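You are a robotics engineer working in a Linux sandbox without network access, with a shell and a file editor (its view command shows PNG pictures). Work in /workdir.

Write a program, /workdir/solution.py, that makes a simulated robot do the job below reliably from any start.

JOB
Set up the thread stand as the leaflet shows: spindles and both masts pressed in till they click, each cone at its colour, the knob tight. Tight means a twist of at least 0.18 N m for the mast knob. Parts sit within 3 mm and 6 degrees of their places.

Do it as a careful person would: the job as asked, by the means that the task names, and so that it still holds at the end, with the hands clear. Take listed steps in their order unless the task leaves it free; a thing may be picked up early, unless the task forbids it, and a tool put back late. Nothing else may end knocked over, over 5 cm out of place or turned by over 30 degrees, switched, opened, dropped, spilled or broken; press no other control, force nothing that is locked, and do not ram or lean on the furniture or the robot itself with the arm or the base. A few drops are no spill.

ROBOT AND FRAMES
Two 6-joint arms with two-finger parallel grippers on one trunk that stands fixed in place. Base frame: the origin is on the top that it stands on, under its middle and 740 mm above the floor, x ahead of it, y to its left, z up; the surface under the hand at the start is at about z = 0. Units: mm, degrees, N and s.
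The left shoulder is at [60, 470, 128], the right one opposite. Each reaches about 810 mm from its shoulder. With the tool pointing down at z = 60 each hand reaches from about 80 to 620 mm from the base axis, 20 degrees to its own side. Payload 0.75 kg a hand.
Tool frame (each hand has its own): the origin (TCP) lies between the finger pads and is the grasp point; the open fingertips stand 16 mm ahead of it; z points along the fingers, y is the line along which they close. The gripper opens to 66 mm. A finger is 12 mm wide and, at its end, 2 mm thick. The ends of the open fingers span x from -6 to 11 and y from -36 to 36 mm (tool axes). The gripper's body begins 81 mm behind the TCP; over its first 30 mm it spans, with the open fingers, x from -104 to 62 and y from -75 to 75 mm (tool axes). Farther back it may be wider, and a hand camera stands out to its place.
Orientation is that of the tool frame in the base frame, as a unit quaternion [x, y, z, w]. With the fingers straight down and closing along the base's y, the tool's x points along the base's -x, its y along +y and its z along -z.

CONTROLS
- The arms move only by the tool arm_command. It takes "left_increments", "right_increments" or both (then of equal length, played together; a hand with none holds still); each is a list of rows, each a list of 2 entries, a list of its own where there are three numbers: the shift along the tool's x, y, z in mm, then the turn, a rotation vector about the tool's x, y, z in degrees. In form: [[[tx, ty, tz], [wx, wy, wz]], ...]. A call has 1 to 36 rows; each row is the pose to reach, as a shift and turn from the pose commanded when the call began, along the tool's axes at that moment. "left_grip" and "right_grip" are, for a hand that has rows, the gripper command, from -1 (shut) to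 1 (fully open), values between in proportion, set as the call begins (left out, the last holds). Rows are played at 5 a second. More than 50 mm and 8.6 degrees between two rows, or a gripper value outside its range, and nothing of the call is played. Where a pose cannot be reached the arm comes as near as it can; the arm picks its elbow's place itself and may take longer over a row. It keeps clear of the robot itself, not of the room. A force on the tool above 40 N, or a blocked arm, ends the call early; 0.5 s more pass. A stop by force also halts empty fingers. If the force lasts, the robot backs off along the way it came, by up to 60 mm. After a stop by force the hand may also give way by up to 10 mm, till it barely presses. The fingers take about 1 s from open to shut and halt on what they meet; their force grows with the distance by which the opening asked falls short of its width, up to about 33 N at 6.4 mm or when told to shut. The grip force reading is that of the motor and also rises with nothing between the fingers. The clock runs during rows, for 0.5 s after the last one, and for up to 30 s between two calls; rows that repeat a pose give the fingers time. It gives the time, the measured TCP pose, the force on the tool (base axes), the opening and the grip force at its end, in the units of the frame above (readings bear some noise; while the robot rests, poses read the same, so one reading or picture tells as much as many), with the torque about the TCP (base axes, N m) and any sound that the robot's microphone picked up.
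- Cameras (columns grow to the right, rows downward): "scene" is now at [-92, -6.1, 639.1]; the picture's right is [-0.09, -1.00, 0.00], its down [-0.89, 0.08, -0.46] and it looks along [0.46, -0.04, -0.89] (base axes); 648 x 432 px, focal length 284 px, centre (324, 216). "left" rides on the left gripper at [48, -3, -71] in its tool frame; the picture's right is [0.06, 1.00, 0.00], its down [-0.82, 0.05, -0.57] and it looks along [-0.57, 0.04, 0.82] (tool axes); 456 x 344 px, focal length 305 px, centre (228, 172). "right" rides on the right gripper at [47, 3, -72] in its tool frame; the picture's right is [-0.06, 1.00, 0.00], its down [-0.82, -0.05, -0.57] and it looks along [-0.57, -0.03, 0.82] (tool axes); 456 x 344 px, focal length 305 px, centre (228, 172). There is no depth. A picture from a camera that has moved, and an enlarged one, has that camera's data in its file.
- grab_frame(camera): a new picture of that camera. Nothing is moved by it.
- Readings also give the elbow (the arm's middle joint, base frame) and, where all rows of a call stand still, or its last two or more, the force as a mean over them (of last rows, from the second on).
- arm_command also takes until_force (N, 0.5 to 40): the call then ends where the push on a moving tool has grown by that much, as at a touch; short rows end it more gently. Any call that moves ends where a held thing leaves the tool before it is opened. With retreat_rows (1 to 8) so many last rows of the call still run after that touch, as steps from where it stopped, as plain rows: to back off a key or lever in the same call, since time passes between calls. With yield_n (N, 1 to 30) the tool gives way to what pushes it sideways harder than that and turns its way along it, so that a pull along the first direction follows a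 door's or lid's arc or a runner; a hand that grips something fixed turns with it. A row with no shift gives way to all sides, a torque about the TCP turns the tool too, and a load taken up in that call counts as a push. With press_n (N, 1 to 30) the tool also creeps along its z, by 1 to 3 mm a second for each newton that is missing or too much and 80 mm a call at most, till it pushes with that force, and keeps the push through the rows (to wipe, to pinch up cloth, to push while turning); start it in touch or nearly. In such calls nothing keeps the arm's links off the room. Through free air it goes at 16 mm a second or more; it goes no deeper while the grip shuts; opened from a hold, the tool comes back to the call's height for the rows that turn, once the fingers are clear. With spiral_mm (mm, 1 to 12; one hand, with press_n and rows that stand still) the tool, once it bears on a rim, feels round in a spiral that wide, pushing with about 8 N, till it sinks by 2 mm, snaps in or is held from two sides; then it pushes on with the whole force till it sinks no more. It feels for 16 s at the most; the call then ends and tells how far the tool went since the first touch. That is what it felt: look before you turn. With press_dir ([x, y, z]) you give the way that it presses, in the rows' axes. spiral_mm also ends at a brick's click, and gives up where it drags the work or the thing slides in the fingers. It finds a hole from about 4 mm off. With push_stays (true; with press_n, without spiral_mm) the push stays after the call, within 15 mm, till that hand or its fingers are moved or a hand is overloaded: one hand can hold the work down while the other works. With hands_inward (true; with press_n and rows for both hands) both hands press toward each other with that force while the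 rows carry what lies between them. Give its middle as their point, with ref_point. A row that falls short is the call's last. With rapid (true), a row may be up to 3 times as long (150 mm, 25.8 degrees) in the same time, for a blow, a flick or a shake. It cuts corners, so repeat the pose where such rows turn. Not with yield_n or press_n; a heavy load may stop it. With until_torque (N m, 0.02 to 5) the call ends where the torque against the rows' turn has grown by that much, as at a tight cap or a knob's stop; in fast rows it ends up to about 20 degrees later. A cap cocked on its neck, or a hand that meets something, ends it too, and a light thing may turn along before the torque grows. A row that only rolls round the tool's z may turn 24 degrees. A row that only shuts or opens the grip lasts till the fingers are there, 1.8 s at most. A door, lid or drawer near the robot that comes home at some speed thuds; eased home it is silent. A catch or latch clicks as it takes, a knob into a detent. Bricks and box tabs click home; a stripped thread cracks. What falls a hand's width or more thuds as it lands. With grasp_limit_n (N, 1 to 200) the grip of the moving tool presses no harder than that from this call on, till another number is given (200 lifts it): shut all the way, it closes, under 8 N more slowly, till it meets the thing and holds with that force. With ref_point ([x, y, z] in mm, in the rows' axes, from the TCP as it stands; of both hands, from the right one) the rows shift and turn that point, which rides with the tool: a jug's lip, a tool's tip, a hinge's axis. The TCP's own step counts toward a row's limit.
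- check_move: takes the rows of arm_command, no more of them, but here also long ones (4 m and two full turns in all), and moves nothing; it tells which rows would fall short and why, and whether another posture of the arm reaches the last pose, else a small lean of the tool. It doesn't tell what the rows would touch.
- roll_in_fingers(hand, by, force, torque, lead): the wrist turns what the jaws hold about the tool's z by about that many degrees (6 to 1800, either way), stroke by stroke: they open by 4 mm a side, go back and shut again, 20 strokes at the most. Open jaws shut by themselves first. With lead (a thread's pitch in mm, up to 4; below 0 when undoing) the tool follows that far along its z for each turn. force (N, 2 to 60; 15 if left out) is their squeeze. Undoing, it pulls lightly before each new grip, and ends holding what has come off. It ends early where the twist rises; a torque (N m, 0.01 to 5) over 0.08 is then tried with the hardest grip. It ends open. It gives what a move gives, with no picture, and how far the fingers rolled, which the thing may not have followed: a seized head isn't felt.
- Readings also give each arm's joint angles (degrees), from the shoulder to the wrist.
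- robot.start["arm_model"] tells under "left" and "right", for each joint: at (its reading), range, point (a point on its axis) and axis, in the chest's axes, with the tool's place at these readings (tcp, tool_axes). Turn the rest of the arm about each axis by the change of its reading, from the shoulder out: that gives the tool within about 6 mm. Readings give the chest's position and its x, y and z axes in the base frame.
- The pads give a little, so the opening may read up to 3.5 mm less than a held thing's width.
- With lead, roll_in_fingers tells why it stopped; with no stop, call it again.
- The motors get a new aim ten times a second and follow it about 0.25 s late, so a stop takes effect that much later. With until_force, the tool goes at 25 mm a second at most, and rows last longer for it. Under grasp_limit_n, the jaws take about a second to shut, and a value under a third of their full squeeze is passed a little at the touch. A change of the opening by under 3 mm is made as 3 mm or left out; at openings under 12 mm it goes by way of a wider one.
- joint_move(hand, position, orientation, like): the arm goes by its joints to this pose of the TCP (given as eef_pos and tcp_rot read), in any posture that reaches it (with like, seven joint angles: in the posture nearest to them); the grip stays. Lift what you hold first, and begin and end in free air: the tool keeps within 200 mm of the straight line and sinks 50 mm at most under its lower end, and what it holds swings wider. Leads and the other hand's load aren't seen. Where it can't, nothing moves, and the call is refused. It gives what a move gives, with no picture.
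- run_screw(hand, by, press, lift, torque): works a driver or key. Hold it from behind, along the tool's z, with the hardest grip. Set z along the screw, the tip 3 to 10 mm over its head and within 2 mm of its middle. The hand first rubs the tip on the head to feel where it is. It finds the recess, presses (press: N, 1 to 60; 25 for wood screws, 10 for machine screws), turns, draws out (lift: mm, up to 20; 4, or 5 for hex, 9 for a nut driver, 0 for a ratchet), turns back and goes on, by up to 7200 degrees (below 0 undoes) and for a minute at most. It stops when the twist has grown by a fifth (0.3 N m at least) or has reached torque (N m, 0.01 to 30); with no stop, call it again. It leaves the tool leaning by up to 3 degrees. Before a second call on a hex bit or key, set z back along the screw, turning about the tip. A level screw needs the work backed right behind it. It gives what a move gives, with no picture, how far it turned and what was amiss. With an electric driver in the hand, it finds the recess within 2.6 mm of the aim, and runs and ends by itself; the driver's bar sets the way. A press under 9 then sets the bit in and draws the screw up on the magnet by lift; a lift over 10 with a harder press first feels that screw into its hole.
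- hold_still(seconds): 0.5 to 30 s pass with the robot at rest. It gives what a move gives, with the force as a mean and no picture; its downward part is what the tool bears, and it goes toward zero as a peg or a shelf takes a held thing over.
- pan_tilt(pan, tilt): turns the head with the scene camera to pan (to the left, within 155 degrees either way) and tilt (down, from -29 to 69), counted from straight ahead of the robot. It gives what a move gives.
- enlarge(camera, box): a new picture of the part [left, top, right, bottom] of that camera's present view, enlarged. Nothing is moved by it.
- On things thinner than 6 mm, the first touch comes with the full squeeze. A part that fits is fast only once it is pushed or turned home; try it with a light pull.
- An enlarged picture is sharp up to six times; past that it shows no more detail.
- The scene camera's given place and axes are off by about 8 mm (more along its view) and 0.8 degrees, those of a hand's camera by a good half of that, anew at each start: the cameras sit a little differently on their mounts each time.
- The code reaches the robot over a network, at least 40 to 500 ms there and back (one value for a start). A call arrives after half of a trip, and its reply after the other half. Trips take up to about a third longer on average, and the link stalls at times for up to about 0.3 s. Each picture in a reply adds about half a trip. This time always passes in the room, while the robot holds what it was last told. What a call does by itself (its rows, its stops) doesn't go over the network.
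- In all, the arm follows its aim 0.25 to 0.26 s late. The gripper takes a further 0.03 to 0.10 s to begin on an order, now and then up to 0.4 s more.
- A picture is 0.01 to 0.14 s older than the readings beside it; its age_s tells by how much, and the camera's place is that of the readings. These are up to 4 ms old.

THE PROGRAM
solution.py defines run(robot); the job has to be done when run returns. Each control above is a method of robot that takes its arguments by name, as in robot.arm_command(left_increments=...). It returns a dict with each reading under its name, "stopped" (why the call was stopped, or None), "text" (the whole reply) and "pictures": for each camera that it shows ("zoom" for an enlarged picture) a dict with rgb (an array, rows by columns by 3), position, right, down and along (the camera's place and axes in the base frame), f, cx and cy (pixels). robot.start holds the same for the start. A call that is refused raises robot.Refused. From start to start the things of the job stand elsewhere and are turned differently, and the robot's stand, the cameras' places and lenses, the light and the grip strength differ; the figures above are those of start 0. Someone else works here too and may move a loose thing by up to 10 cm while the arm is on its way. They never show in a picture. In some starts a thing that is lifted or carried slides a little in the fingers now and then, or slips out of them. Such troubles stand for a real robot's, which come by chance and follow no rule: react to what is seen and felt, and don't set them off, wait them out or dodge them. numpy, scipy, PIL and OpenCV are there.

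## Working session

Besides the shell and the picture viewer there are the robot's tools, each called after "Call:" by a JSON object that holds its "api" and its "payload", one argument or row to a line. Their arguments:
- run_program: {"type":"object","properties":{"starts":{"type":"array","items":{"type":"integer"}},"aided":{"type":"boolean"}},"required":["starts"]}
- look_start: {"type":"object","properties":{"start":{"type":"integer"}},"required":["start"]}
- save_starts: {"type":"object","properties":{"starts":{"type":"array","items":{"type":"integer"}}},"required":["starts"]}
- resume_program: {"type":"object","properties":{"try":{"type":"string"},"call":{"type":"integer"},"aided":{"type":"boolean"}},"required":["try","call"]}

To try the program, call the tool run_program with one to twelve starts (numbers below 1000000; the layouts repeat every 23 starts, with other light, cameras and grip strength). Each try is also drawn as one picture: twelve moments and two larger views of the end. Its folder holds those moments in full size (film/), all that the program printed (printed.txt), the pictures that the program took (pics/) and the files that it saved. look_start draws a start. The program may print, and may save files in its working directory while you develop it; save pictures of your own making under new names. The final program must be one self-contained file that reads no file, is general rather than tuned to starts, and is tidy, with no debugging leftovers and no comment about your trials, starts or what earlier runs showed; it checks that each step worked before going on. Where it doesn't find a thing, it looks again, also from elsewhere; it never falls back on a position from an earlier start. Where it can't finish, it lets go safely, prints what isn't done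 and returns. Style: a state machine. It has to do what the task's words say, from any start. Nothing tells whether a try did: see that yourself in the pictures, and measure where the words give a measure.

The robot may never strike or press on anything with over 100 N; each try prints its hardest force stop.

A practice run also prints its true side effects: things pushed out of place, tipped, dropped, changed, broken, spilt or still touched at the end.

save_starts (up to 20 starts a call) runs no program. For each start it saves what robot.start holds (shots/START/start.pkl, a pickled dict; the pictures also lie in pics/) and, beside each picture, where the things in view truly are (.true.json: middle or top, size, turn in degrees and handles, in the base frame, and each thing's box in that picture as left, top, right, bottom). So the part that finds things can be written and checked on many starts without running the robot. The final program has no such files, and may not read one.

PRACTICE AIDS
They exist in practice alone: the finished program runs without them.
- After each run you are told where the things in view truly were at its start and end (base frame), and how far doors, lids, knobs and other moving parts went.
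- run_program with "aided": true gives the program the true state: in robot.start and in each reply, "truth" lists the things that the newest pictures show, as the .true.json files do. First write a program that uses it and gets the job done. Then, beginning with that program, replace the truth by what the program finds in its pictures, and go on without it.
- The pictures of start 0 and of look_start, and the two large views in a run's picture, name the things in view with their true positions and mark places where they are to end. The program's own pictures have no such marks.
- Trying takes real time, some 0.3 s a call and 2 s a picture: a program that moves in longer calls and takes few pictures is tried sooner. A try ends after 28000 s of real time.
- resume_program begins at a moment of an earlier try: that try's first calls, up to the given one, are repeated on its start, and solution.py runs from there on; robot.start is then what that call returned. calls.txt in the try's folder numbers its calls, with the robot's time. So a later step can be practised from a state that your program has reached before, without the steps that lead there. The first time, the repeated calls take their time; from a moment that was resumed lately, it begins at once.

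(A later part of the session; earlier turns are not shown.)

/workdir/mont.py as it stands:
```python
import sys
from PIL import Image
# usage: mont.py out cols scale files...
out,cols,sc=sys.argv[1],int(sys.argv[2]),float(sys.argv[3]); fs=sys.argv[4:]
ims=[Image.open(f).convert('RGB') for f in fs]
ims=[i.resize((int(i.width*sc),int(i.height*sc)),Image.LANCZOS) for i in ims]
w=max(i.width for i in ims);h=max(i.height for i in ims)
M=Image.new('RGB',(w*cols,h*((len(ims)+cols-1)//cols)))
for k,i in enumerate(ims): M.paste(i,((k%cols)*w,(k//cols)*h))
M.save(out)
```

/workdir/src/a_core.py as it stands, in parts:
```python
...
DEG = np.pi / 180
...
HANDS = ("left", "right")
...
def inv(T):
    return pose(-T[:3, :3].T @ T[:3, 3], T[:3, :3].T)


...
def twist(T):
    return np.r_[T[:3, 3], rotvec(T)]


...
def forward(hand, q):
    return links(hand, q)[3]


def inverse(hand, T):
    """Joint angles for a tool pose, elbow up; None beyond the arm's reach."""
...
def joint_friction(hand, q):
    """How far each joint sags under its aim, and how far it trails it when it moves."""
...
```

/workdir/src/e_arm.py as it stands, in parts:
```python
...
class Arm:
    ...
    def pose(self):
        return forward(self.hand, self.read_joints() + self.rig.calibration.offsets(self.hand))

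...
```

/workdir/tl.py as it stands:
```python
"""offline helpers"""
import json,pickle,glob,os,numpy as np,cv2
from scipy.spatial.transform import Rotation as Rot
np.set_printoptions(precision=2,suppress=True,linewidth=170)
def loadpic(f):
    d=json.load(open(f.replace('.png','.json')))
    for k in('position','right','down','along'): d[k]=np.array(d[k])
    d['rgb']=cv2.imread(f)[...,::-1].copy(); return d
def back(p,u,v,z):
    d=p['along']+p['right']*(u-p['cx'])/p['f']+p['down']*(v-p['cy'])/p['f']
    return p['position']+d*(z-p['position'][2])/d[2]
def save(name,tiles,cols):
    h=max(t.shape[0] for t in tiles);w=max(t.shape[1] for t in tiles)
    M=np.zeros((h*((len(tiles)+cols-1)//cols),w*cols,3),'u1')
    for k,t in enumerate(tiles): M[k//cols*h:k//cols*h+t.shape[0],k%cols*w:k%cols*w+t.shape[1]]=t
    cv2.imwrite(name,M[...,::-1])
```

```bash
cd /workdir && for s in 3 4 5; do echo "--- $s"; tac runs/030_start$s/log.txt | sed '/^pick /q' | tac | cut -c1-200; done; grep -n -B3 -A3 "SETBACK" runs/030_start6/log.txt | cut -c1-200; tac runs/030_start6/log.txt | sed '/^pick /q' | tac | cut -c1-200
```

```text
--- 3
pick cone holder [   9.47 -191.71    0.  ] to -60.0 [230.54 -10.3   23.2 ] right 0.0 cost 1.5
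   #233 holder q=0.91 n=49 d [ 0.9 -2.5  0.1  0.   0.1  0. ] at [   9.7 -194.4    0.1]
      glide [-0.61 -1.38 -2.06] [-0.1 -0.3 -0.2] z 31.0 [-0.4, 0.8, 1.4]
   #235 holder q=0.85 n=46 d [-0.2  0.   0.   0.   0.1 -0. ] at [   9.6 -194.3    0. ]
      glide [-0.1  -0.19 -0.83] [-0.2  0.3 -0.1] z 26.0 [0.1, 0.5, 2.0]
      glide [ 0.55 -0.32  0.45] [-0.2 -0.1  0.3] z 22.0 [0.0, 0.9, 1.4]
      opening 0 34.1 32.8
      held [-0.65  0.57  0.16  0.21  0.14 -0.27]
      glide [ 0.01 -0.24  0.65] [-0.   0.1  0.1] z 41.8 [-0.5, -0.1, -2.1]
== #239 place t=488
   #241 held_holder q=0.83 n=40 d [-0.  -0.2 -0.1  0.2  0.2 -0. ] at [232.6 -10.8 115.4]
   #241 base q=1.00 n=48 d [ 0.3  1.   0.   0.   0.  -0.2] at [248.8 -67.8   0. ]
      glide [-0.44  0.73 -0.43] [0.1 0.2 0.1] z 129.6 [1.0, 0.8, 1.3]
      glide [-0.14 -0.5  -1.55] [-0.3 -0.2 -0.3] z 124.6 [0.5, 1.2, 0.9]
      glide [-0.6   0.11 -1.51] [ 0.2 -0.   0.1] z 115.1 [0.6, 1.9, 1.7]
      #245 arm_command ['stopped in row 6 (right hand): the held thing left the tool; the commanded pose is now the measured one']
SETBACK place the right arm was stopped: stopped in row 6 (right hand): the held thing left the tool; the commanded pose is now the measured one
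== #245 recover t=501
--- 4
pick cone holder [165.51 149.36   0.  ] to -145.0 [ 107.29 -162.68   23.2 ] left -29.999999999999996 cost 4.3
   #307 holder q=0.82 n=31 d [-1.3 -0.  -0.1 -0.  -0.  -0. ] at [164.2 149.7  -0.1]
      glide [ 2.63  0.86 -0.21] [0.2 0.1 0.1] z 27.3 [0.7, -0.8, 2.0]
   #309 holder q=0.45 n=18 d [ 0.2  0.3  0.  -0.  -0.   0. ] at [164.5 149.9   0. ]
      glide [-0.5  -0.57  0.01] [ 0.1  0.  -0.4] z 23.0 [0.4, -0.7, 1.3]
      glide [-1.32 -0.72 -0.92] [-0.3  0.1 -0.5] z 19.5 [0.7, -0.3, 0.7]
      opening 0 33.3 32.8
      held [ 1.79  1.32  0.48  0.37 -0.26  0.2 ]
      glide [-0.4   0.95  1.75] [ 0.  -0.2  0. ] z 39.1 [0.1, -0.2, -1.9]
== #313 place t=616
   #315 held_holder q=0.17 n=5 d [ 0.3  0.  -0.  -0.   0.2  0. ] at [ 109.4 -162.4  113.1]
   #315 base q=0.78 n=39 d [-2.7  0.1  0.   0.   0.  -0.2] at [203.6 -58.    0. ]
      glide [ 0.07 -1.01 -2.62] [ 0.1  0.  -0.1] z 126.8 [0.5, 1.8, 1.0]
      glide [-0.47 -0.33  4.07] [-0.5 -0.1 -0.4] z 121.8 [1.9, -7.7, 0.5]
      glide [1.18 0.23 2.2 ] [-0.1 -0.1  0.3] z 117.8 [0.4, -2.9, 0.6]
      #319 arm_command ['stopped in row 8 (left hand): the held thing left the tool; the commanded pose is now the measured one']
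SETBACK place the left arm was stopped: stopped in row 8 (left hand): the held thing left the tool; the commanded pose is now the measured one
== #319 recover t=628
--- 5
pick guide bar [151.99  79.99   0.  ] to 0.0 [290.96 -99.07 241.5 ] right 0.0 cost 1.5
   #479 bar q=0.78 n=87 d [ 2.4  0.5  0.2 -0.  -0.3  0. ] at [152.9  82.3   0.2]
      glide [2.15 0.26 1.93] [ 0.3 -0.1  0.3] z 27.5 [0.4, -1.8, 2.0]
   #481 bar q=0.63 n=49 d [ 1.1  0.2  0.   0.  -0.   0.1] at [153.2  83.3   0. ]
      glide [-0.16  0.38  1.41] [ 0.1  0.1 -0.2] z 22.5 [-1.1, -5.5, 0.5]
      glide [-0.48 -0.07 -0.06] [-0.1 -0.   0.3] z 18.5 [0.8, 0.6, 11.5]
      opening 0 23.3 32.8
      held [ 0.91 -3.52  0.19 -0.08  0.18 -0.27]
      glide [ 0.95 -1.91 -4.86] [-0.9  0.1 -0. ] z 38.3 [-1.0, 0.5, -2.9]
== #485 place t=991
      #486 arm_command ['stopped in row 6 (right hand): the held thing left the tool; the commanded pose is now the measured one']
SETBACK place the right arm was stopped: stopped in row 6 (right hand): the held thing left the tool; the commanded pose is now the measured one
== #486 recover t=994
201-      press 31 [ -0.31  -1.55 -12.61] F [1.7, 1.2, 22.9]
202-      press 34 [ -1.13  -2.83 -21.43] F [1.1, 1.4, 22.8]
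203-      glide [ 1.95 -1.48  0.87] [-0.2  0.1 -0.1] z 132.7 [0.3, 1.0, -1.9]
204:SETBACK press the spindle did not click
205-== #189 recover t=378
206-      opening 30 29.7 0.0
207-== #190 survey t=380
--
263-== #236 pick t=462
264-pick spindle [ 475.89 -231.18   15.  ] to 145.0 [ 359.07 -238.6    12.7 ] right 10.0 cost 0.1
265-   #238 spindle q=0.32 n=16 d [ 2.1 10.2 -0.1  0.1 -0.  -0. ] at [ 485.8 -227.8   14.9]
266:SETBACK pick the spindle is not where it was
267-== #238 recover t=468
268-      opening 48.1 48.1 0.1
269-== #239 survey t=470
pick knob [ 353.93 -435.04    0.  ] to 0.0 [ 303.31 -104.38  261.  ] right 10.0 cost 0.6
   #539 knob q=0.85 n=51 d [ 0.1 -0.7 -0.1  0.   0.  -0. ] at [ 354.5 -435.5   -0.1]
      glide [1.16 1.52 0.18] [ 0.  -0.1  0.5] z 30.2 [0.9, 0.2, 1.1]
   #541 knob q=0.90 n=55 d [-0.1  0.1 -0.3  0.   0.1 -0. ] at [ 354.4 -435.5   -0.3]
      glide [0.07 0.5  0.42] [-0.1  0.1  0.2] z 25.2 [0.8, 0.2, 1.5]
      glide [ 0.68 -0.77  0.34] [-0.2  0.1 -0.1] z 21.3 [-0.1, -0.3, 1.8]
      opening 0 28.9 33.5
      held [ 0.11  0.84  0.72 -0.13  0.3   0.08]
      glide [-1.48 -0.06 -1.33] [-0.1  0.1  0.2] z 40.6 [-0.2, -0.1, -2.2]
== #545 place t=1048
   #547 held_knob q=1.00 n=38 d [-0.4 -0.2 -0.1 -0.1  0.3  0. ] at [ 303.3 -105.9  286.7]
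      glide [-1.22 -1.81  4.31] [ 0.5 -0.4 -0.2] z 295.2 [3.5, 3.7, 2.4]
      glide [ 1.79  1.31 -3.77] [-0.5  0.5 -0.2] z 290.2 [0.5, 0.2, 2.5]
      glide [ 0.4  -2.19  4.01] [ 0.5 -0.6  0. ] z 280.7 [4.9, 5.8, 3.5]
      glide [ 0.62 -0.31  0.84] [0.1 0.  0.1] z 280.7 [0.2, -2.9, 1.7]
      opening 49 48.9 0.1
      glide [-2.48  1.14 -6.85] [-0.7  0.6  0.4] z 305.9 [-2.8, -3.4, -3.1]
   #555 knob q=0.80 n=49 d [-1.1 -0.5 -0.1 -0.   0.   0. ] at [ 304.2 -105.2  260.9]
== #555 choose t=1066
== #555 tighten t=1066
   #557 knob q=0.79 n=48 d [-0.7 -0.4 -0.1  0.1  0.  -0. ] at [ 304.  -104.9  260.9]
      roll -149.6 lag -0.4 [ 304.25 -103.41  300.9 ] F [-2.4, -4.6, -3.7] M [0.07, -0.06, 0.02] 45.9
      glide [-0.42  0.02  4.8 ] [ 0.6 -0.3  0.2] z 282.0 [2.7, 4.6, 3.3]
      glide [ 2.16  1.24 -3.19] [-0.3  0.  -0.3] z 279.5 [1.7, 1.2, 1.9]
      opening 0 28.6 33.0
      roll 149.4 lag 0.6 [ 304.14 -102.43  275.04] F [0.7, 1.6, 8.4] M [-0.07, 0.24, 0.02] 28.6
      opening 44 44.6 0.0
      glide [-0.68 -1.31 -1.87] [-0.2  0.1  0. ] z 279.8 [-2.2, -2.7, -3.1]
      roll -149.5 lag -0.5 [ 305.55 -104.41  277.27] F [-1.4, -2.0, -0.5] M [0.08, -0.02, 0.04] 44.6
      glide [-0.42 -1.07  3.59] [ 0.3  0.  -0.1] z 282.0 [0.3, -0.3, -1.2]
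      glide [-0.53  1.21  4.  ] [ 0.6 -0.3  0.1] z 279.5 [3.5, 4.1, 3.0]
      opening 0 28.9 33.3
      roll 149.2 lag 0.8 [ 303.33 -104.43  280.94] F [4.2, 3.5, 0.2] M [-0.21, 0.1, 0.05] 28.9
      opening 44 44.0 0.1
      glide [-0.08 -0.21 -7.17] [-0.5  0.6  0. ] z 287.0 [-2.5, -4.0, -2.8]
      roll -149.2 lag -0.8 [ 303.17 -103.85  280.71] F [-2.2, -3.4, -2.1] M [0.08, -0.04, -0.02] 44.0
      glide [ 1.18 -0.06  2.55] [ 0.2 -0.2  0.2] z 282.0 [-0.7, -1.4, -2.9]
      glide [ 0.16 -0.37  1.57] [ 0.1 -0.1 -0.3] z 279.5 [3.9, 4.3, 4.0]
      opening 0 28.9 32.8
      roll 149.8 lag 0.2 [ 303.13 -105.12  280.36] F [5.0, 4.1, 3.2] M [-0.13, 0.37, 0.02] 28.9
      opening 44 44.0 0.1
      glide [-0.65  0.86 -4.51] [-0.6  0.3  0. ] z 286.6 [-3.3, -4.6, -3.1]
      roll -149.7 lag -0.3 [ 302.19 -104.16  283.05] F [-2.3, -2.3, -2.8] M [-0.01, -0.03, -0.02] 44.0
      glide [-0.36 -0.95  2.18] [ 0.7 -0.4 -0.1] z 282.0 [1.1, 3.1, 1.1]
      glide [ 1.28  0.42 -0.94] [-0.7  0.2 -0. ] z 279.5 [-1.2, -2.1, -1.5]
      opening 0 28.9 33.0
      roll 149.4 lag 0.6 [ 303.98 -103.05  277.71] F [0.8, 3.0, 9.8] M [-0.13, 0.35, 0.03] 28.9
      opening 44 43.7 0.1
      glide [ 0.15  0.08 -0.78] [-0.1  0.1 -0.1] z 283.6 [-2.6, -4.3, -3.4]
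      roll -149.1 lag -0.9 [ 305.41 -103.15  280.98] F [1.7, 1.6, 2.7] M [-0.09, 0.01, -0.04] 43.7
      glide [-1.14 -0.17  2.9 ] [ 0.8 -0.3  0.4] z 282.0 [2.3, 4.9, 1.6]
      glide [ 1.12 -1.83 -3.18] [-0.2  0.2 -0.7] z 279.5 [1.5, 0.0, 1.9]
      opening 0 28.9 32.3
      roll 149.4 lag 0.6 [ 303.94 -105.01  274.72] F [-1.5, 0.9, 4.9] M [-0.05, 0.26, 0.03] 28.9
      opening 44 43.7 0.0
      glide [0.66 0.68 0.93] [-0.1  0.1 -0.1] z 280.5 [-3.1, -4.9, -2.5]
      roll -149.4 lag -0.6 [ 305.91 -103.44  279.25] F [-1.3, -1.5, 0.4] M [0.02, -0.04, 0.03] 43.7
      glide [0.38 0.72 2.53] [ 0.3 -0.3  0. ] z 282.0 [2.8, 3.8, 3.0]
      glide [-0.75  0.03 -0.04] [ 0.2 -0.1 -0. ] z 279.5 [3.6, 4.9, 2.8]
      opening 0 28.9 32.7
      roll 149.2 lag 0.8 [ 303.51 -105.9   278.94] F [1.9, 0.6, -1.8] M [0.13, -0.2, -0.02] 28.9
      opening 44 44.0 0.1
      glide [-0.36 -0.12 -4.38] [-0.6  0.5 -0.1] z 285.2 [-2.4, -5.4, -3.4]
      roll -149.8 lag -0.2 [ 302.88 -104.74  280.21] F [-2.1, -2.8, -2.0] M [0.05, -0.05, -0.01] 44.0
      glide [0.18 0.42 0.27] [ 0.1 -0.1  0.2] z 282.0 [0.1, 2.3, 0.0]
      glide [-0.34 -0.67  4.  ] [ 0.4 -0.4  0.2] z 279.5 [3.1, 5.5, 3.6]
      opening 0 28.9 32.9
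      roll 149.3 lag 0.7 [ 303.83 -105.9   283.  ] F [2.0, 0.9, -0.2] M [-0.08, -0.21, 0.03] 28.9
      opening 44 43.7 0.0
      glide [ 0.06  0.77 -3.47] [-0.6  0.6 -0.3] z 289.4 [-2.8, -4.2, -2.4]
      roll -149.8 lag -0.2 [ 303.19 -104.44  286.13] F [-0.5, -1.0, 0.0] M [0.02, 0.0, 0.01] 43.7
      glide [-0.45 -1.26  4.76] [ 0.8 -0.5  0.3] z 282.0 [2.9, 3.5, 2.6]
      glide [ 1.07  2.32 -2.77] [-0.1  0.2 -0.2] z 279.5 [1.3, 0.7, 2.5]
      opening 0 28.4 32.7
      #611 arm_command ['stopped in row 8 (right hand): the torque grew by the amount asked; the commanded pose is now the measured one']
      roll -74.7 lag 0.0 [ 305.54 -105.7   275.02] F [-2.5, -2.7, -4.7] M [0.19, -0.4, -0.18] 28.1
      roll -75.1 lag 1.4 [ 305.34 -105.8   274.93] F [-2.8, -3.6, -6.6] M [0.4, -0.36, -0.07] 28.1
      roll -75.0 lag 2.3 [ 305.34 -105.7   274.95] F [-0.1, -0.3, 4.0] M [-0.02, -0.21, 0.17] 28.1
      roll -74.3 lag 2.6 [ 305.24 -105.7   274.93] F [-0.7, -1.9, 3.5] M [0.09, 0.13, 0.22] 28.1
      roll -73.1 lag 2.4 [ 305.24 -105.8   274.94] F [1.2, 0.6, 8.8] M [-0.19, 0.2, 0.25] 28.1
      roll -72.2 lag 2.4 [ 305.04 -105.7   274.92] F [-2.0, -4.2, -2.6] M [0.11, 0.02, 0.26] 28.1
      roll -71.0 lag 2.3 [ 305.04 -105.71  274.92] F [-1.8, -3.6, -1.8] M [0.23, -0.21, 0.27] 28.1
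      roll -70.2 lag 2.5 [ 305.14 -105.8   274.93] F [-2.2, -2.7, -0.3] M [0.05, -0.16, 0.26] 28.1
      roll -69.5 lag 2.7 [ 305.04 -105.9   274.93] F [-3.4, -4.9, -8.7] M [0.29, -0.08, 0.29] 28.1
      opening 44 44.0 0.0
      glide [-1.16 -3.6   4.03] [-0.2  0.1  1. ] z 281.2 [-3.5, -4.2, -2.7]
      roll -149.8 lag -0.2 [ 304.59 -111.49  285.94] F [-1.0, -0.9, -0.7] M [0.03, -0.03, -0.04] 44.0
      glide [ 1.95 -2.32  5.28] [ 0.5 -0.5  0.2] z 282.0 [2.8, 4.1, 2.5]
      glide [-0.33  0.82 -3.51] [-0.4  0.5  0.2] z 279.5 [-0.1, 0.5, 2.8]
      opening 0 28.6 33.1
      #627 arm_command ['stopped in row 2 (right hand): the torque grew by the amount asked; the commanded pose is now the measured one']
      roll -145.9 lag 0.0 [ 304.44 -104.51  274.91] F [-1.5, -1.8, -2.2] M [0.09, -0.06, -0.39] 28.4
      roll -146.2 lag 1.3 [ 304.54 -104.61  274.91] F [-1.8, -2.4, -4.7] M [0.13, -0.12, -0.21] 28.1
      roll -146.2 lag 2.3 [ 304.44 -104.61  274.91] F [-1.6, -2.0, -4.3] M [0.17, -0.11, -0.05] 28.1
      roll -146.1 lag 3.2 [ 304.54 -104.61  274.93] F [-3.1, -5.0, -6.5] M [0.17, -0.21, 0.21] 28.1
      opening 44 44.0 0.2
      glide [-0.73 -3.06  5.16] [ 0.3 -0.3  2.1] z 297.0 [-3.7, -3.6, -3.5]
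== #633 choose t=1221
== #633 finish t=1221
```

```bash
cd /workdir && python3 mont.py view/m.png 2 1.3 runs/030_start{3,4,5,6}/film/11_*.png
```

```text
(no output)
```

View /workdir/view/m.png

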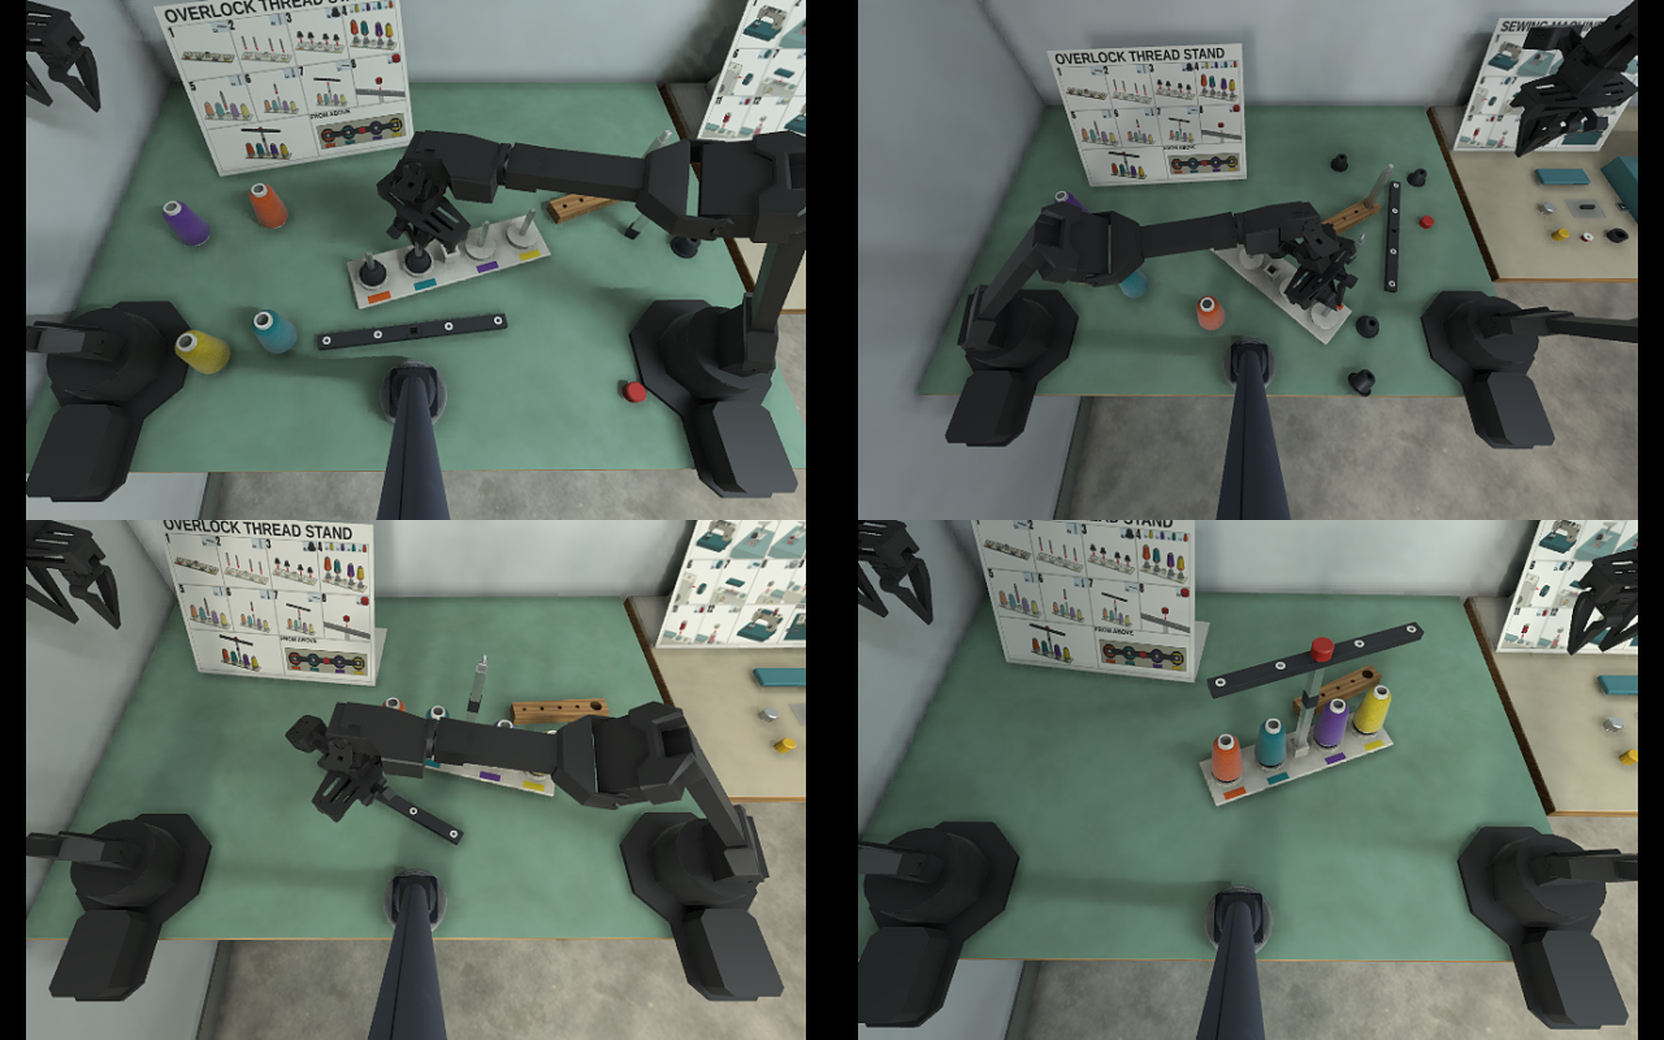

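```bash
cd /workdir && cat > t_tr.py <<'EOF'
from off import *
import sys
def load(run):
    """rows: hand, call, true aims (joint), q before, q after, force, stopped"""
    tr=pickle.load(open(f'runs/{run}/trace.pkl','rb')); C={}; last={}; out=[]
    for hand,a0,aims,q,F,stop,op,c in tr:
        if hand not in C: C[hand]=forward(hand,a0); last[hand]=a0-joint_friction(hand,a0)[0]; exact={**(exact if len(C)>1 else {}),hand:False}
        M=C[hand]@inv(forward(hand,a0)); true=[inverse(hand,M@forward(hand,a)) for a in aims]
        out.append(dict(hand=hand,call=c,before=inverse(hand,C[hand]),true=true,q0=last[hand],q=q,F=np.array(F),stop=stop,op=op,exact=exact[hand],a0=a0,aims=aims))
        C[hand]=forward(hand,q) if stop else M@forward(hand,aims[-1]); last[hand]=q; exact[hand]|=bool(stop)
    return out
if __name__=='__main__':
    for r in load(sys.argv[1]):
        if int(sys.argv[2])<=r['call']<=int(sys.argv[3]):
            sag,band=joint_friction(r['hand'],r['q']); t=r['true'][-1]
            if t is None: print(r['call'],None); continue
            print(r['call'],len(r['aims']),'q',(r['q']/DEG).round(1)[:5],'dq',((r['q']-r['q0'])/DEG)[:5],'da',((t-r['before'])/DEG)[1:3],'lag',((t-r['q'])/DEG)[:5],'model',((r['aims'][-1]-r['q'])/DEG)[1:3], r['F'][2])
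EOF
python3 t_tr.py 030_start6 556 640 | cut -c1-230
```

```text
556 13 q [ 56.7  20.8  47.   -2.2 110.1] dq [ 4.1   5.58 -9.53 -9.48  8.36] da [  7.5  -13.31] lag [  0.13   8.52 -16.55  -0.16   9.79] model [-0.56  0.22] -2.7
558 7 q [ 56.8  21.1  46.5  -2.3 110.3] dq [ 0.07  0.27 -0.42 -0.14  0.12] da [0. 0.] lag [  0.07   8.25 -16.14  -0.02   9.67] model [-0.5  -0.18] -3.7
559 6 q [ 56.6  18.5  53.5  -1.9 105.2] dq [-0.17 -2.6   6.92  0.35 -5.05] da [-6.34 11.61] lag [ -0.14   4.51 -11.44   0.2    7.15] model [-2.25  0.52] 3.3
560 3 q [ 56.5  19.2  54.5  -2.1 104.5] dq [-0.11  0.69  1.04 -0.19 -0.76] da [1.78 2.36] lag [ -0.05   5.6  -10.13   0.13   6.77] model [-0.81  0.28] 1.9
561 4 q [ 56.4  19.2  54.6  -1.8 104.4] dq [-0.13 -0.01  0.06  0.34 -0.05] da [0. 0.] lag [  0.07   5.61 -10.19  -0.21   6.82] model [-0.22 -0.06] 7.6
562 25 q [ 56.6  19.   55.1  -1.7 103.9] dq [ 0.23 -0.25  0.58  0.11 -0.47] da [-0.  0.] lag [ -0.16   5.86 -10.77  -0.32   7.29] model [ 0.03 -0.64] 8.4
563 4 q [ 56.6  19.   55.4  -2.  103.9] dq [-0.03  0.    0.24 -0.32 -0.05] da [0. 0.] lag [ -0.13   5.86 -11.01   0.01   7.34] model [ 0.03 -0.88] 1.9
564 3 q [ 56.6  19.1  54.3  -2.1 105. ] dq [ 0.01  0.15 -1.05 -0.07  1.15] da [ 0.55 -2.26] lag [ -0.07   6.26 -12.22   0.1    7.88] model [ 0.08 -1.45] -3.1
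565 14 q [ 56.4  19.3  54.1  -2.  105. ] dq [-0.15  0.21 -0.19  0.1  -0.  ] da [ 0. -0.] lag [  0.08   6.05 -12.03  -0.01   7.88] model [-0.43 -0.41] -0.5
566 3 q [ 56.5  18.6  53.5  -1.8 105.5] dq [ 0.03 -0.68 -0.61  0.18  0.49] da [-2.16 -1.08] lag [  0.27   4.57 -12.49  -0.07   7.71] model [-2.36 -0.15] -1.2
567 3 q [ 56.7  18.5  54.2  -2.  104.6] dq [ 0.24 -0.13  0.63 -0.15 -0.98] da [-0.47  2.66] lag [  0.14   4.24 -10.45  -0.1    6.76] model [-2.42  0.63] 3.0
568 4 q [ 56.6  18.3  54.8  -2.1 104.1] dq [-0.07 -0.16  0.62 -0.16 -0.47] da [ 0. -0.] lag [  0.21   4.4  -11.08   0.06   7.23] model [-2.37 -0.62] -0.9
569 25 q [ 56.9  18.   55.4  -2.4 103.7] dq [ 0.22 -0.31  0.59 -0.28 -0.36] da [0. 0.] lag [ -0.01   4.7  -11.67   0.34   7.59] model [-2.07 -1.22] 0.2
570 4 q [ 56.9  18.   55.4  -2.3 103.7] dq [ 0.01 -0.04  0.04  0.1  -0.01] da [0. 0.] lag [ -0.01   4.74 -11.71   0.24   7.61] model [-2.02 -1.26] 0.7
571 3 q [ 56.8  18.5  54.8  -2.1 104.5] dq [-0.09  0.56 -0.62  0.19  0.84] da [ 2.28 -1.34] lag [  0.08   6.47 -12.44   0.01   7.97] model [-0.28 -1.93] -2.8
572 14 q [ 56.8  19.   53.9  -2.1 105.2] dq [-0.    0.45 -0.86  0.04  0.61] da [ 0. -0.] lag [  0.08   6.02 -11.58  -0.03   7.36] model [-0.67  0.26] -2.1
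573 2 q [ 56.5  18.9  53.3  -2.  105.4] dq [-0.3  -0.08 -0.64  0.03  0.22] da [-1.72 -0.75] lag [  0.02   4.38 -11.69   0.06   7.36] model [-2.64  0.68] -2.9
574 3 q [ 56.6  18.6  54.5  -2.1 104.7] dq [ 0.09 -0.34  1.22 -0.01 -0.7 ] da [-0.62  2.07] lag [  0.27   4.1  -10.84   0.15   6.9 ] model [-2.5   0.26] 4.0
575 4 q [ 56.5  18.5  54.6  -1.9 104.7] dq [-0.01 -0.05  0.07  0.17 -0.02] da [ 0. -0.] lag [  0.29   4.15 -10.9   -0.02   6.91] model [-2.48 -0.07] -0.1
576 25 q [ 56.6  18.3  55.2  -1.9 104.2] dq [ 0.07 -0.28  0.57 -0.04 -0.45] da [0. 0.] lag [  0.21   4.43 -11.47   0.02   7.36] model [-2.21 -0.63] 3.2
577 4 q [ 56.6  18.1  55.3  -1.8 104.2] dq [ 0.03 -0.11  0.12  0.11 -0.04] da [0. 0.] lag [  0.19   4.53 -11.59  -0.09   7.4 ] model [-2.1  -0.75] -1.1
578 3 q [ 56.8  19.   53.6  -1.9 105.7] dq [ 0.17  0.87 -1.63 -0.08  1.48] da [ 2.49 -2.09] lag [  0.02   6.15 -12.05   0.     7.57] model [-0.6  -0.91] -3.1
579 14 q [ 56.8  19.1  53.3  -1.9 105.9] dq [-0.03  0.11 -0.36 -0.01  0.19] da [-0.  0.] lag [  0.05   6.04 -11.68   0.01   7.38] model [-0.33 -0.24] -2.8
580 2 q [ 56.5  17.9  54.9  -1.9 104.2] dq [-0.26 -1.18  1.58 -0.03 -1.62] da [-2.45  0.9 ] lag [ -0.08   4.77 -12.36  -0.26   7.88] model [-1.68 -0.88] 1.1
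581 3 q [ 56.6  19.4  53.7  -2.2 105.4] dq [ 0.05  1.49 -1.15 -0.3   1.2 ] da [ 2.69 -0.31] lag [  0.14   5.97 -11.53   0.     7.38] model [-1.04  0.48] -1.5
582 4 q [ 56.7  19.6  53.5  -2.3 105.6] dq [ 0.09  0.14 -0.23 -0.09  0.17] da [0. 0.] lag [  0.05   5.84 -11.29   0.09   7.2 ] model [-0.36 -0.37] -0.2
583 26 q [ 56.7  19.6  53.7  -1.9 105.4] dq [ 0.01  0.    0.19  0.41 -0.16] da [0. 0.] lag [  0.04   5.83 -11.48  -0.32   7.37] model [-0.37 -0.55] 9.8
584 4 q [ 56.8  19.5  53.8  -2.2 105.3] dq [ 0.08 -0.07  0.14 -0.27 -0.11] da [-0.  0.] lag [ -0.04   5.9  -11.61  -0.05   7.48] model [-0.3  -0.69] -1.0
585 3 q [ 56.7  20.1  51.8  -2.2 106.8] dq [-0.02  0.58 -1.95  0.01  1.48] da [ 0.97 -2.67] lag [ -0.03   6.29 -12.33  -0.02   7.74] model [-0.31 -0.63] -3.4
586 14 q [ 56.7  20.1  52.2  -2.3 106.5] dq [-0.08  0.02  0.33 -0.09 -0.34] da [0. 0.] lag [  0.05   6.27 -12.66   0.07   8.08] model [-0.25 -0.93] 2.7
587 2 q [ 56.6  18.1  54.5  -1.8 104.4] dq [-0.07 -2.04  2.35  0.48 -2.01] da [-3.82  3.31] lag [ -0.12   4.49 -11.7    0.12   7.53] model [-1.8  -0.54] 1.6
588 3 q [ 56.3  18.4  55.7  -2.  104.1] dq [-0.28  0.33  1.2  -0.2  -0.39] da [2.36 1.01] lag [  0.13   6.52 -11.88  -0.21   8.07] model [-0.02 -0.94] 1.9
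589 4 q [ 56.4  18.6  55.5  -1.7 104.3] dq [ 0.11  0.24 -0.2   0.25  0.2 ] da [-0.  0.] lag [  0.02   6.28 -11.68  -0.46   7.86] model [-0.46  0.2 ] 10.9
590 25 q [ 56.5  19.   55.1  -1.9 104.6] dq [ 0.1   0.36 -0.4  -0.15  0.38] da [ 0. -0.] lag [ -0.08   5.92 -11.28  -0.31   7.48] model [-0.82  0.6 ] 4.9
591 4 q [ 56.5  19.   55.1  -2.  104.7] dq [ 0.01  0.04 -0.01 -0.12  0.01] da [ 0. -0.] lag [ -0.09   5.88 -11.27  -0.19   7.47] model [-0.85  0.61] 0.8
592 3 q [ 56.5  19.9  52.3  -2.  106.6] dq [-0.03  0.9  -2.77  0.01  1.98] da [ 1.8  -4.46] lag [  0.14   6.78 -12.96  -0.21   8.17] model [-0.66  0.26] -2.5
593 14 q [ 56.5  20.3  52.2  -2.2 106.6] dq [ 0.05  0.4  -0.18 -0.19  0.  ] da [0. 0.] lag [  0.1    6.38 -12.79  -0.02   8.17] model [-0.63 -0.42] 0.4
594 3 q [ 56.6  18.8  53.4  -2.1 105.2] dq [ 0.06 -1.52  1.28  0.13 -1.46] da [-3.58  2.64] lag [  0.17   4.32 -11.43   0.2    7.31] model [-2.56  0.54] 3.0
595 3 q [ 56.6  18.3  55.2  -2.  104.1] dq [ 0.03 -0.5   1.77  0.09 -1.03] da [-0.51  1.89] lag [  0.04   4.3  -11.31   0.18   7.4 ] model [-2.26 -0.43] 2.8
596 4 q [ 56.6  18.2  55.4  -1.9 104. ] dq [-0.01 -0.14  0.21  0.09 -0.15] da [ 0. -0.] lag [  0.05   4.44 -11.52   0.09   7.55] model [-2.39 -0.21] 0.4
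597 25 q [ 56.6  18.   55.7  -2.  103.8] dq [-0.07 -0.15  0.33 -0.15 -0.16] da [0. 0.] lag [  0.12   4.59 -11.85   0.24   7.71] model [-2.24 -0.54] -1.8
598 4 q [ 56.6  18.   55.8  -1.9 103.8] dq [ 0.01 -0.03  0.01  0.1   0.01] da [0. 0.] lag [  0.12   4.62 -11.86   0.14   7.7 ] model [-2.21 -0.55] 0.8
599 3 q [ 56.6  18.8  54.2  -1.9 105.4] dq [ 0.    0.78 -1.51  0.06  1.54] da [ 2.6  -2.31] lag [  0.12   6.44 -12.66   0.06   8.03] model [-0.52 -1.01] -3.4
600 14 q [ 56.6  19.2  53.7  -1.8 105.7] dq [ 0.06  0.45 -0.57  0.04  0.36] da [0. 0.] lag [  0.06   6.   -12.09   0.03   7.67] model [-0.66 -0.03] -2.0
601 2 q [ 56.6  18.8  53.9  -2.  105. ] dq [-0.02 -0.4   0.21 -0.22 -0.7 ] da [-2.07  0.01] lag [  0.01   4.33 -12.28  -0.11   7.65] model [-2.56  0.09] 0.0
602 2 q [ 56.6  18.2  54.5  -2.1 104.6] dq [ 0.01 -0.58  0.65 -0.07 -0.47] da [-0.42  1.27] lag [ -0.03   4.49 -11.66   0.29   7.4 ] model [-2.17  0.25] 3.6
603 4 q [ 56.6  18.1  54.7  -2.  104.4] dq [ 0.03 -0.12  0.18  0.08 -0.14] da [0. 0.] lag [ -0.06   4.61 -11.84   0.21   7.54] model [-2.4  -0.18] 0.1
604 25 q [ 56.5  18.1  54.9  -2.  104.3] dq [-0.12 -0.05  0.17  0.03 -0.13] da [-0.  0.] lag [  0.07   4.66 -12.01   0.18   7.67] model [-2.35 -0.36] -0.2
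605 4 q [ 56.5  17.9  55.1  -1.9 104.3] dq [ 0.   -0.17  0.18  0.1  -0.03] da [0. 0.] lag [  0.06   4.83 -12.2    0.07   7.7 ] model [-2.18 -0.54] -0.7
606 3 q [ 56.5  19.   52.9  -1.7 106.2] dq [-0.02  1.11 -2.2   0.17  1.88] da [ 2.65 -2.46] lag [  0.09   6.37 -12.46  -0.1    7.76] model [-0.82 -0.36] -2.4
607 14 q [ 56.6  19.2  52.6  -1.7 106.2] dq [ 0.08  0.16 -0.28 -0.    0.02] da [0. 0.] lag [  0.01   6.21 -12.17  -0.09   7.74] model [-0.38 -0.32] 0.0
608 3 q [ 56.5  18.   54.3  -2.  104.7] dq [-0.03 -1.18  1.68 -0.29 -1.49] da [-2.64  2.03] lag [  0.04   4.75 -11.82  -0.07   7.45] model [-1.73 -0.29] 2.6
609 3 q [ 56.6  19.2  54.4  -1.9 104.5] dq [ 0.04  1.24  0.1   0.13 -0.19] da [2.38 1.36] lag [  0.18   5.89 -10.56  -0.05   7.14] model [-0.85  0.42] 2.5
610 4 q [ 56.5  19.4  54.5  -2.  104.6] dq [-0.09  0.11  0.16 -0.09  0.13] da [-0.  0.] lag [  0.28   5.78 -10.72   0.05   7.01] model [-0.34 -0.16] 0.3
611 25 q [ 56.5  19.4  54.5  -2.3 105.2] dq [-0.03  0.03 -0.03 -0.28  0.58] da [0. 0.] lag [  0.3    5.74 -10.69   0.33   6.43] model [-0.37 -0.13] -4.7
612 2 q [ 56.4  19.3  54.6  -2.1 105.2] dq [-0.04 -0.05  0.09  0.12 -0.03] da [0. 0.] lag [ 0.04  0.05 -0.09 -0.12  0.03] model [-0.32 -0.21] -6.6
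613 2 q [ 56.4  19.4  54.5  -2.  105.2] dq [-0.04  0.04 -0.07  0.12  0.05] da [0. 0.] lag [ 0.08  0.01 -0.02 -0.24 -0.01] model [-0.36 -0.15] 4.0
614 2 q [ 56.4  19.4  54.5  -2.1 105.2] dq [ 0.06 -0.02  0.04 -0.12 -0.02] da [0. 0.] lag [ 0.02  0.03 -0.06 -0.12  0.01] model [-0.34 -0.18] 3.5
615 2 q [ 56.4  19.3  54.7  -2.  105.1] dq [-0.06 -0.09  0.14  0.13 -0.12] da [0. 0.] lag [ 0.08  0.12 -0.19 -0.24  0.13] model [-0.25 -0.32] 8.8
616 2 q [ 56.5  19.3  54.7  -2.1 105.1] dq [ 0.08 -0.01  0.02 -0.13 -0.01] da [0. 0.] lag [-0.    0.12 -0.21 -0.12  0.13] model [-0.25 -0.34] -2.6
617 2 q [ 56.5  19.3  54.7  -2.2 105.1] dq [ 0.    0.02 -0.03 -0.01  0.03] da [0. 0.] lag [-0.01  0.11 -0.18 -0.1   0.1 ] model [-0.26 -0.31] -1.8
618 2 q [ 56.4  19.2  54.8  -2.  105. ] dq [-0.07 -0.09  0.13  0.13 -0.13] da [0. 0.] lag [ 0.06  0.19 -0.31 -0.23  0.23] model [-0.18 -0.44] -0.3
619 2 q [ 56.5  19.3  54.7  -2.2 105.1] dq [ 0.06  0.07 -0.1  -0.14  0.15] da [0. 0.] lag [-0.    0.12 -0.21 -0.09  0.08] model [-0.25 -0.33] -8.7
620 4 q [ 56.4  19.3  54.7  -2.2 105.2] dq [-0.06  0.02  0.01 -0.01  0.08] da [-1.09 -0.07] lag [-0.15 -0.99 -0.28 -0.21  0.95] model [-1.41 -0.31] -4.2
621 4 q [ 56.2  19.2  54.7  -2.2 105.6] dq [-0.15 -0.08  0.04 -0.04  0.36] da [0. 0.] lag [-0.   -0.91 -0.33 -0.17  0.59] model [-1.33 -0.35] -0.4
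622 3 q [ 56.1  19.2  52.7  -2.3 107.8] dq [-0.12  0.04 -2.06 -0.05  2.22] da [ 1.56 -2.14] lag [ 0.04  0.62 -0.41 -0.14  0.49] model [ 0.21 -0.48] -2.7
623 4 q [ 56.1  19.7  51.9  -2.2 108.4] dq [-0.01  0.42 -0.8   0.05  0.61] da [0. 0.] lag [ 0.04  0.19  0.39 -0.19 -0.12] model [-0.64  0.2 ] -0.7
624 4 q [ 56.2  18.4  53.6  -2.1 105.2] dq [ 0.13 -1.28  1.68  0.11 -3.15] da [-2.71  1.82] lag [ 0.4  -1.24  0.53 -0.02 -0.14] model [-2.11  0.41] 2.5
625 4 q [ 56.6  19.   54.8  -1.8 104.6] dq [ 0.35  0.64  1.27  0.3  -0.6 ] da [2.51 1.27] lag [ 0.31  0.63  0.53 -0.09 -0.32] model [-0.64 -0.05] 2.8
626 4 q [ 56.5  19.1  54.9  -1.8 104.6] dq [-0.07  0.07  0.1  -0.   -0.02] da [0. 0.] lag [ 0.38  0.56  0.42 -0.09 -0.3 ] model [-0.3 -0.1] 5.9
627 25 q [ 56.5  19.1  55.   -1.8 104.6] dq [-0.07 -0.02  0.04  0.04 -0.04] da [0. 0.] lag [ 0.45  0.58  0.39 -0.14 -0.26] model [-0.27 -0.14] -2.2
628 1 q [ 56.5  19.1  54.9  -1.9 104.7] dq [ 0.02  0.06 -0.1  -0.08  0.11] da [ 0. -0.] lag [-0.02 -0.06  0.1   0.08 -0.11] model [-0.33 -0.04] -4.7
629 1 q [ 56.4  19.1  55.   -1.8 104.6] dq [-0.03 -0.09  0.14  0.08 -0.13] da [0. 0.] lag [ 0.01  0.03 -0.04 -0.    0.02] model [-0.25 -0.18] -4.3
630 1 q [ 56.4  19.2  54.8  -1.8 104.8] dq [-0.01  0.16 -0.25 -0.    0.25] da [0. 0.] lag [ 0.02 -0.14  0.21  0.   -0.24] model [-0.41  0.08] -6.5
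631 4 q [ 56.4  19.2  54.8  -1.8 104.8] dq [ 0.   -0.03  0.03  0.    0.  ] da [-0.96 -0.4 ] lag [-0.27 -1.07 -0.22 -0.13  0.22] model [-1.36 -0.33] -4.6
632 4 q [ 56.4  19.1  55.   -1.8 104.6] dq [-0.04 -0.13  0.2  -0.06 -0.18] da [ 0. -0.] lag [-0.22 -0.94 -0.41 -0.06  0.4 ] model [-1.23 -0.52] 1.9
633 6 q [ 56.3  20.4  47.4  -1.9 110.4] dq [-0.1   1.34 -7.58 -0.11  5.8 ] da [ 3.06 -7.71] lag [-0.12  0.77 -0.54  0.08  0.26] model [ 0.48 -0.66] -3.5
634 24 q [ 36.9 -11.1  74.7  -2.1 113.7] dq [-19.4  -31.5   27.29  -0.19   3.24] da [-33.43  28.71] lag [ 1.63 -1.17  0.88 -0.63  0.05] model [-1.09 -0.18] 3.6
635 24 q [  4.7 -21.2  99.3  -1.8  99.2] dq [-32.19 -10.07  24.62   0.29 -14.47] da [-12.01  25.79] lag [ 1.74 -3.11  2.05 -1.32  0.71] model [-1.33  0.12] 2.5
```

```bash
cd /workdir && cat > t_tr2.py <<'EOF'
from off import *
import sys
from scipy.optimize import least_squares
def load(run,hand):
    tr=[t for t in pickle.load(open(f'runs/{run}/trace.pkl','rb')) if t[0]==hand]; C=forward(hand,tr[0][1]); out=[]
    for _,a0,aims,q,F,stop,op,c in tr:
        if stop: break
        M=C@inv(forward(hand,a0)); C=M@forward(hand,aims[-1]); out.append((c,C,q,[M@forward(hand,a) for a in aims],F))
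    return out
for run in sys.argv[1:]:
  for hand in HANDS:
    d=load(run,hand)
    e=np.array([twist(inv(forward(hand,q))@C) for c,C,q,_,F in d]); e[:,3:]/=DEG
    print(run,hand,len(d)); 
    for i in range(0,len(d),max(len(d)//8,1)): print('   ',d[i][0],e[i].round(1))
EOF
python3 t_tr2.py 030_start6
```

```text
030_start6 left 130
    2 [ 6.7  2.5 -8.   0.3 -1.6  0.1]
    65 [ -3.1  -2.5 -12.3   1.3  -1.1  -0.1]
    98 [-1.5 -1.  -3.9  0.1 -1.1 -0.1]
    302 [-15.5  -3.1 -38.4  -0.   -4.    0.2]
    363 [ 1.6 -0.8  0.4  0.   0.4  0.2]
    383 [-17.4   2.2  -8.9  -1.   -2.2   1.8]
    402 [-1.1 -0.3  0.2 -0.1 -0.4  0.2]
    420 [-13.3  -1.9 -31.9   0.3  -3.5   0.3]
    440 [ -2.8  -1.8 -30.9   0.3  -3.6   0.2]
030_start6 right 352
    3 [ 4.  -1.4 -5.2 -0.4 -1.9 -0.2]
    136 [  1.9   2.7 -14.6  -1.7   0.4  -0.1]
    186 [ 6.9  1.7 22.3 -0.3  6.6 -0.3]
    247 [ 3.1  4.4 -5.9  1.9 -1.3 -0.4]
    322 [ -0.4   0.2 -15.4   2.4  -0.6   0.1]
    461 [  3.2   7.2 -24.2  -0.   -0.9   0. ]
    514 [-12.1  -0.4 -15.5  -0.1   1.   -0.1]
    567 [  5.6  -3.9 -18.2  -0.3  -0.5  -0.2]
```

```bash
cd /workdir && cat > t_tr2.py <<'EOF'
from off import *
import sys
def load(run,hand,mode):
    tr=[t for t in pickle.load(open(f'runs/{run}/trace.pkl','rb')) if t[0]==hand]; out=[]
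    q0=tr[0][1]-joint_friction(hand,tr[0][1])[0]; C=forward(hand,q0)
    for _,a0,aims,q,F,stop,op,c in tr:
        if stop: break
        D=inv(forward(hand,a0))@forward(hand,aims[-1]); Rm=forward(hand,q0)[:3,:3]; Rc=C[:3,:3]
        Rs=Rm if mode&1 else Rc; Rt=Rm if mode&2 else Rc
        C=pose(C[:3,3]+Rs@D[:3,3], Rt@D[:3,:3]@Rt.T@Rc); out.append((c,C,q,F)); q0=q
    return out
for run in sys.argv[1:]:
  for hand in HANDS:
   for mode in range(4):
    d=load(run,hand,mode)
    e=np.array([twist(inv(forward(hand,q))@C) for c,C,q,F in d]); e[:,3:]/=DEG
    print(run,hand,mode,len(d),e.mean(0).round(1),e.std(0).round(1))
EOF
python3 t_tr2.py 030_start6 030_start5 030_start8
```

```text
Traceback (most recent call last):
  File "/workdir/t_tr2.py", line 16, in <module>
    e=np.array([twist(inv(forward(hand,q))@C) for c,C,q,F in d]); e[:,3:]/=DEG
                ~~~~~^^^^^^^^^^^^^^^^^^^^^^^^
  File "/workdir/src/a_core.py", line 75, in twist
    return np.r_[T[:3, 3], rotvec(T)]
                           ~~~~~~^^^
  File "/workdir/src/a_core.py", line 34, in rotvec
    return Rotation.from_matrix(R[:3, :3]).as_rotvec()
           ~~~~~~~~~~~~~~~~~~~~^^^^^^^^^^^
  File "scipy/spatial/transform/_rotation.pyx", line 1143, in scipy.spatial.transform._rotation.Rotation.from_matrix
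ValueError: Non-positive determinant (left-handed or null coordinate frame) in rotation matrix 0: [[0. 0. 0.]
 [0. 0. 0.]
 [0. 0. 0.]].
```

```bash
cd /workdir && sed -i 's|Rt@D\[:3,:3\]@Rt.T@Rc)|turn(Rt@rotvec(D))@Rc)|' t_tr2.py && python3 t_tr2.py 030_start6 030_start5 030_start8
```

```text
030_start6 left 0 130 [ 0.5 -0.4 -0.2  0.1 -0.   0. ] [4.9 3.8 8.6 0.7 1.  0.5]
030_start6 left 1 130 [-27.4 -22.1 -58.1   0.1  -0.    0. ] [40.4 16.7 40.4  0.7  1.   0.5]
030_start6 left 2 130 [-3.4 14.6 32.4  1.4 -2.  -0.4] [22.  24.  31.8  1.1  2.   0.7]
030_start6 left 3 130 [-27.4 -22.1 -58.1   1.4  -2.   -0.4] [40.4 16.7 40.4  1.1  2.   0.7]
030_start6 right 0 352 [ 0.1 -0.2 -0.9  0.8  0.4 -0.2] [ 5.8  4.4 10.7  1.8  2.5  0.3]
030_start6 right 1 352 [ -4.3   4.2 -73.6   0.8   0.4  -0.2] [26.7 16.5 39.5  1.8  2.5  0.3]
030_start6 right 2 352 [  0.8   3.4 -36.4  -1.1   4.8   1.2] [16.8 22.5 47.3  2.3  2.5  0.3]
030_start6 right 3 352 [ -4.3   4.2 -73.6  -1.1   4.8   1.2] [26.7 16.5 39.5  2.3  2.5  0.3]
030_start5 left 0 120 [-0.1 -0.9 -1.   0.  -0.  -0. ] [3.8 5.4 8.3 0.8 0.9 0.6]
030_start5 left 1 120 [-20.3  -9.  -54.9   0.   -0.   -0. ] [34.7 17.1 30.5  0.8  0.9  0.6]
030_start5 left 2 120 [ 2.6  4.7  5.5 -1.2 -1.  -0.2] [10.4 14.  11.9  1.8  1.5  0.6]
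030_start5 left 3 120 [-20.3  -9.  -54.9  -1.2  -1.   -0.2] [34.7 17.1 30.5  1.8  1.5  0.6]
030_start5 right 0 255 [ 0.6 -0.4  1.8  0.   0.1  0.1] [2.7 1.8 8.6 0.7 1.  0.3]
030_start5 right 1 255 [  0.2   3.2 -39.7   0.    0.1   0.1] [12.3  6.6 23.5  0.7  1.   0.3]
030_start5 right 2 255 [ 10.4 -12.8  24.2   3.    4.4   0.1] [22.7 13.5 39.2  2.7  2.9  0.3]
030_start5 right 3 255 [  0.2   3.2 -39.7   3.    4.4   0.1] [12.3  6.6 23.5  2.7  2.9  0.3]
030_start8 left 0 47 [-0.9 -2.1 -0.4  0.3 -0.1  0.2] [3.8 4.  6.4 0.7 1.  0.8]
030_start8 left 1 47 [ -9.6 -12.4 -21.8   0.3  -0.1   0.2] [11.7 12.7 13.1  0.7  1.   0.8]
030_start8 left 2 47 [24.1 -3.3 26.5 -2.6 -0.7 -0.3] [20.  16.3 21.5  1.3  1.6  0.8]
030_start8 left 3 47 [ -9.6 -12.4 -21.8  -2.6  -0.7  -0.3] [11.7 12.7 13.1  1.3  1.6  0.8]
030_start8 right 0 140 [ 0.4 -0.1  1.1 -0.1  0.2  0. ] [2.3 1.8 8.8 0.7 1.1 0.2]
030_start8 right 1 140 [  1.1   1.1 -44.   -0.1   0.2   0. ] [ 8.8  8.6 20.9  0.7  1.1  0.2]
030_start8 right 2 140 [-1.9 -9.1 -8.3  0.8  2.2  0.3] [18.9  7.6 19.8  1.3  3.2  0.3]
030_start8 right 3 140 [  1.1   1.1 -44.    0.8   2.2   0.3] [ 8.8  8.6 20.9  1.3  3.2  0.3]
```

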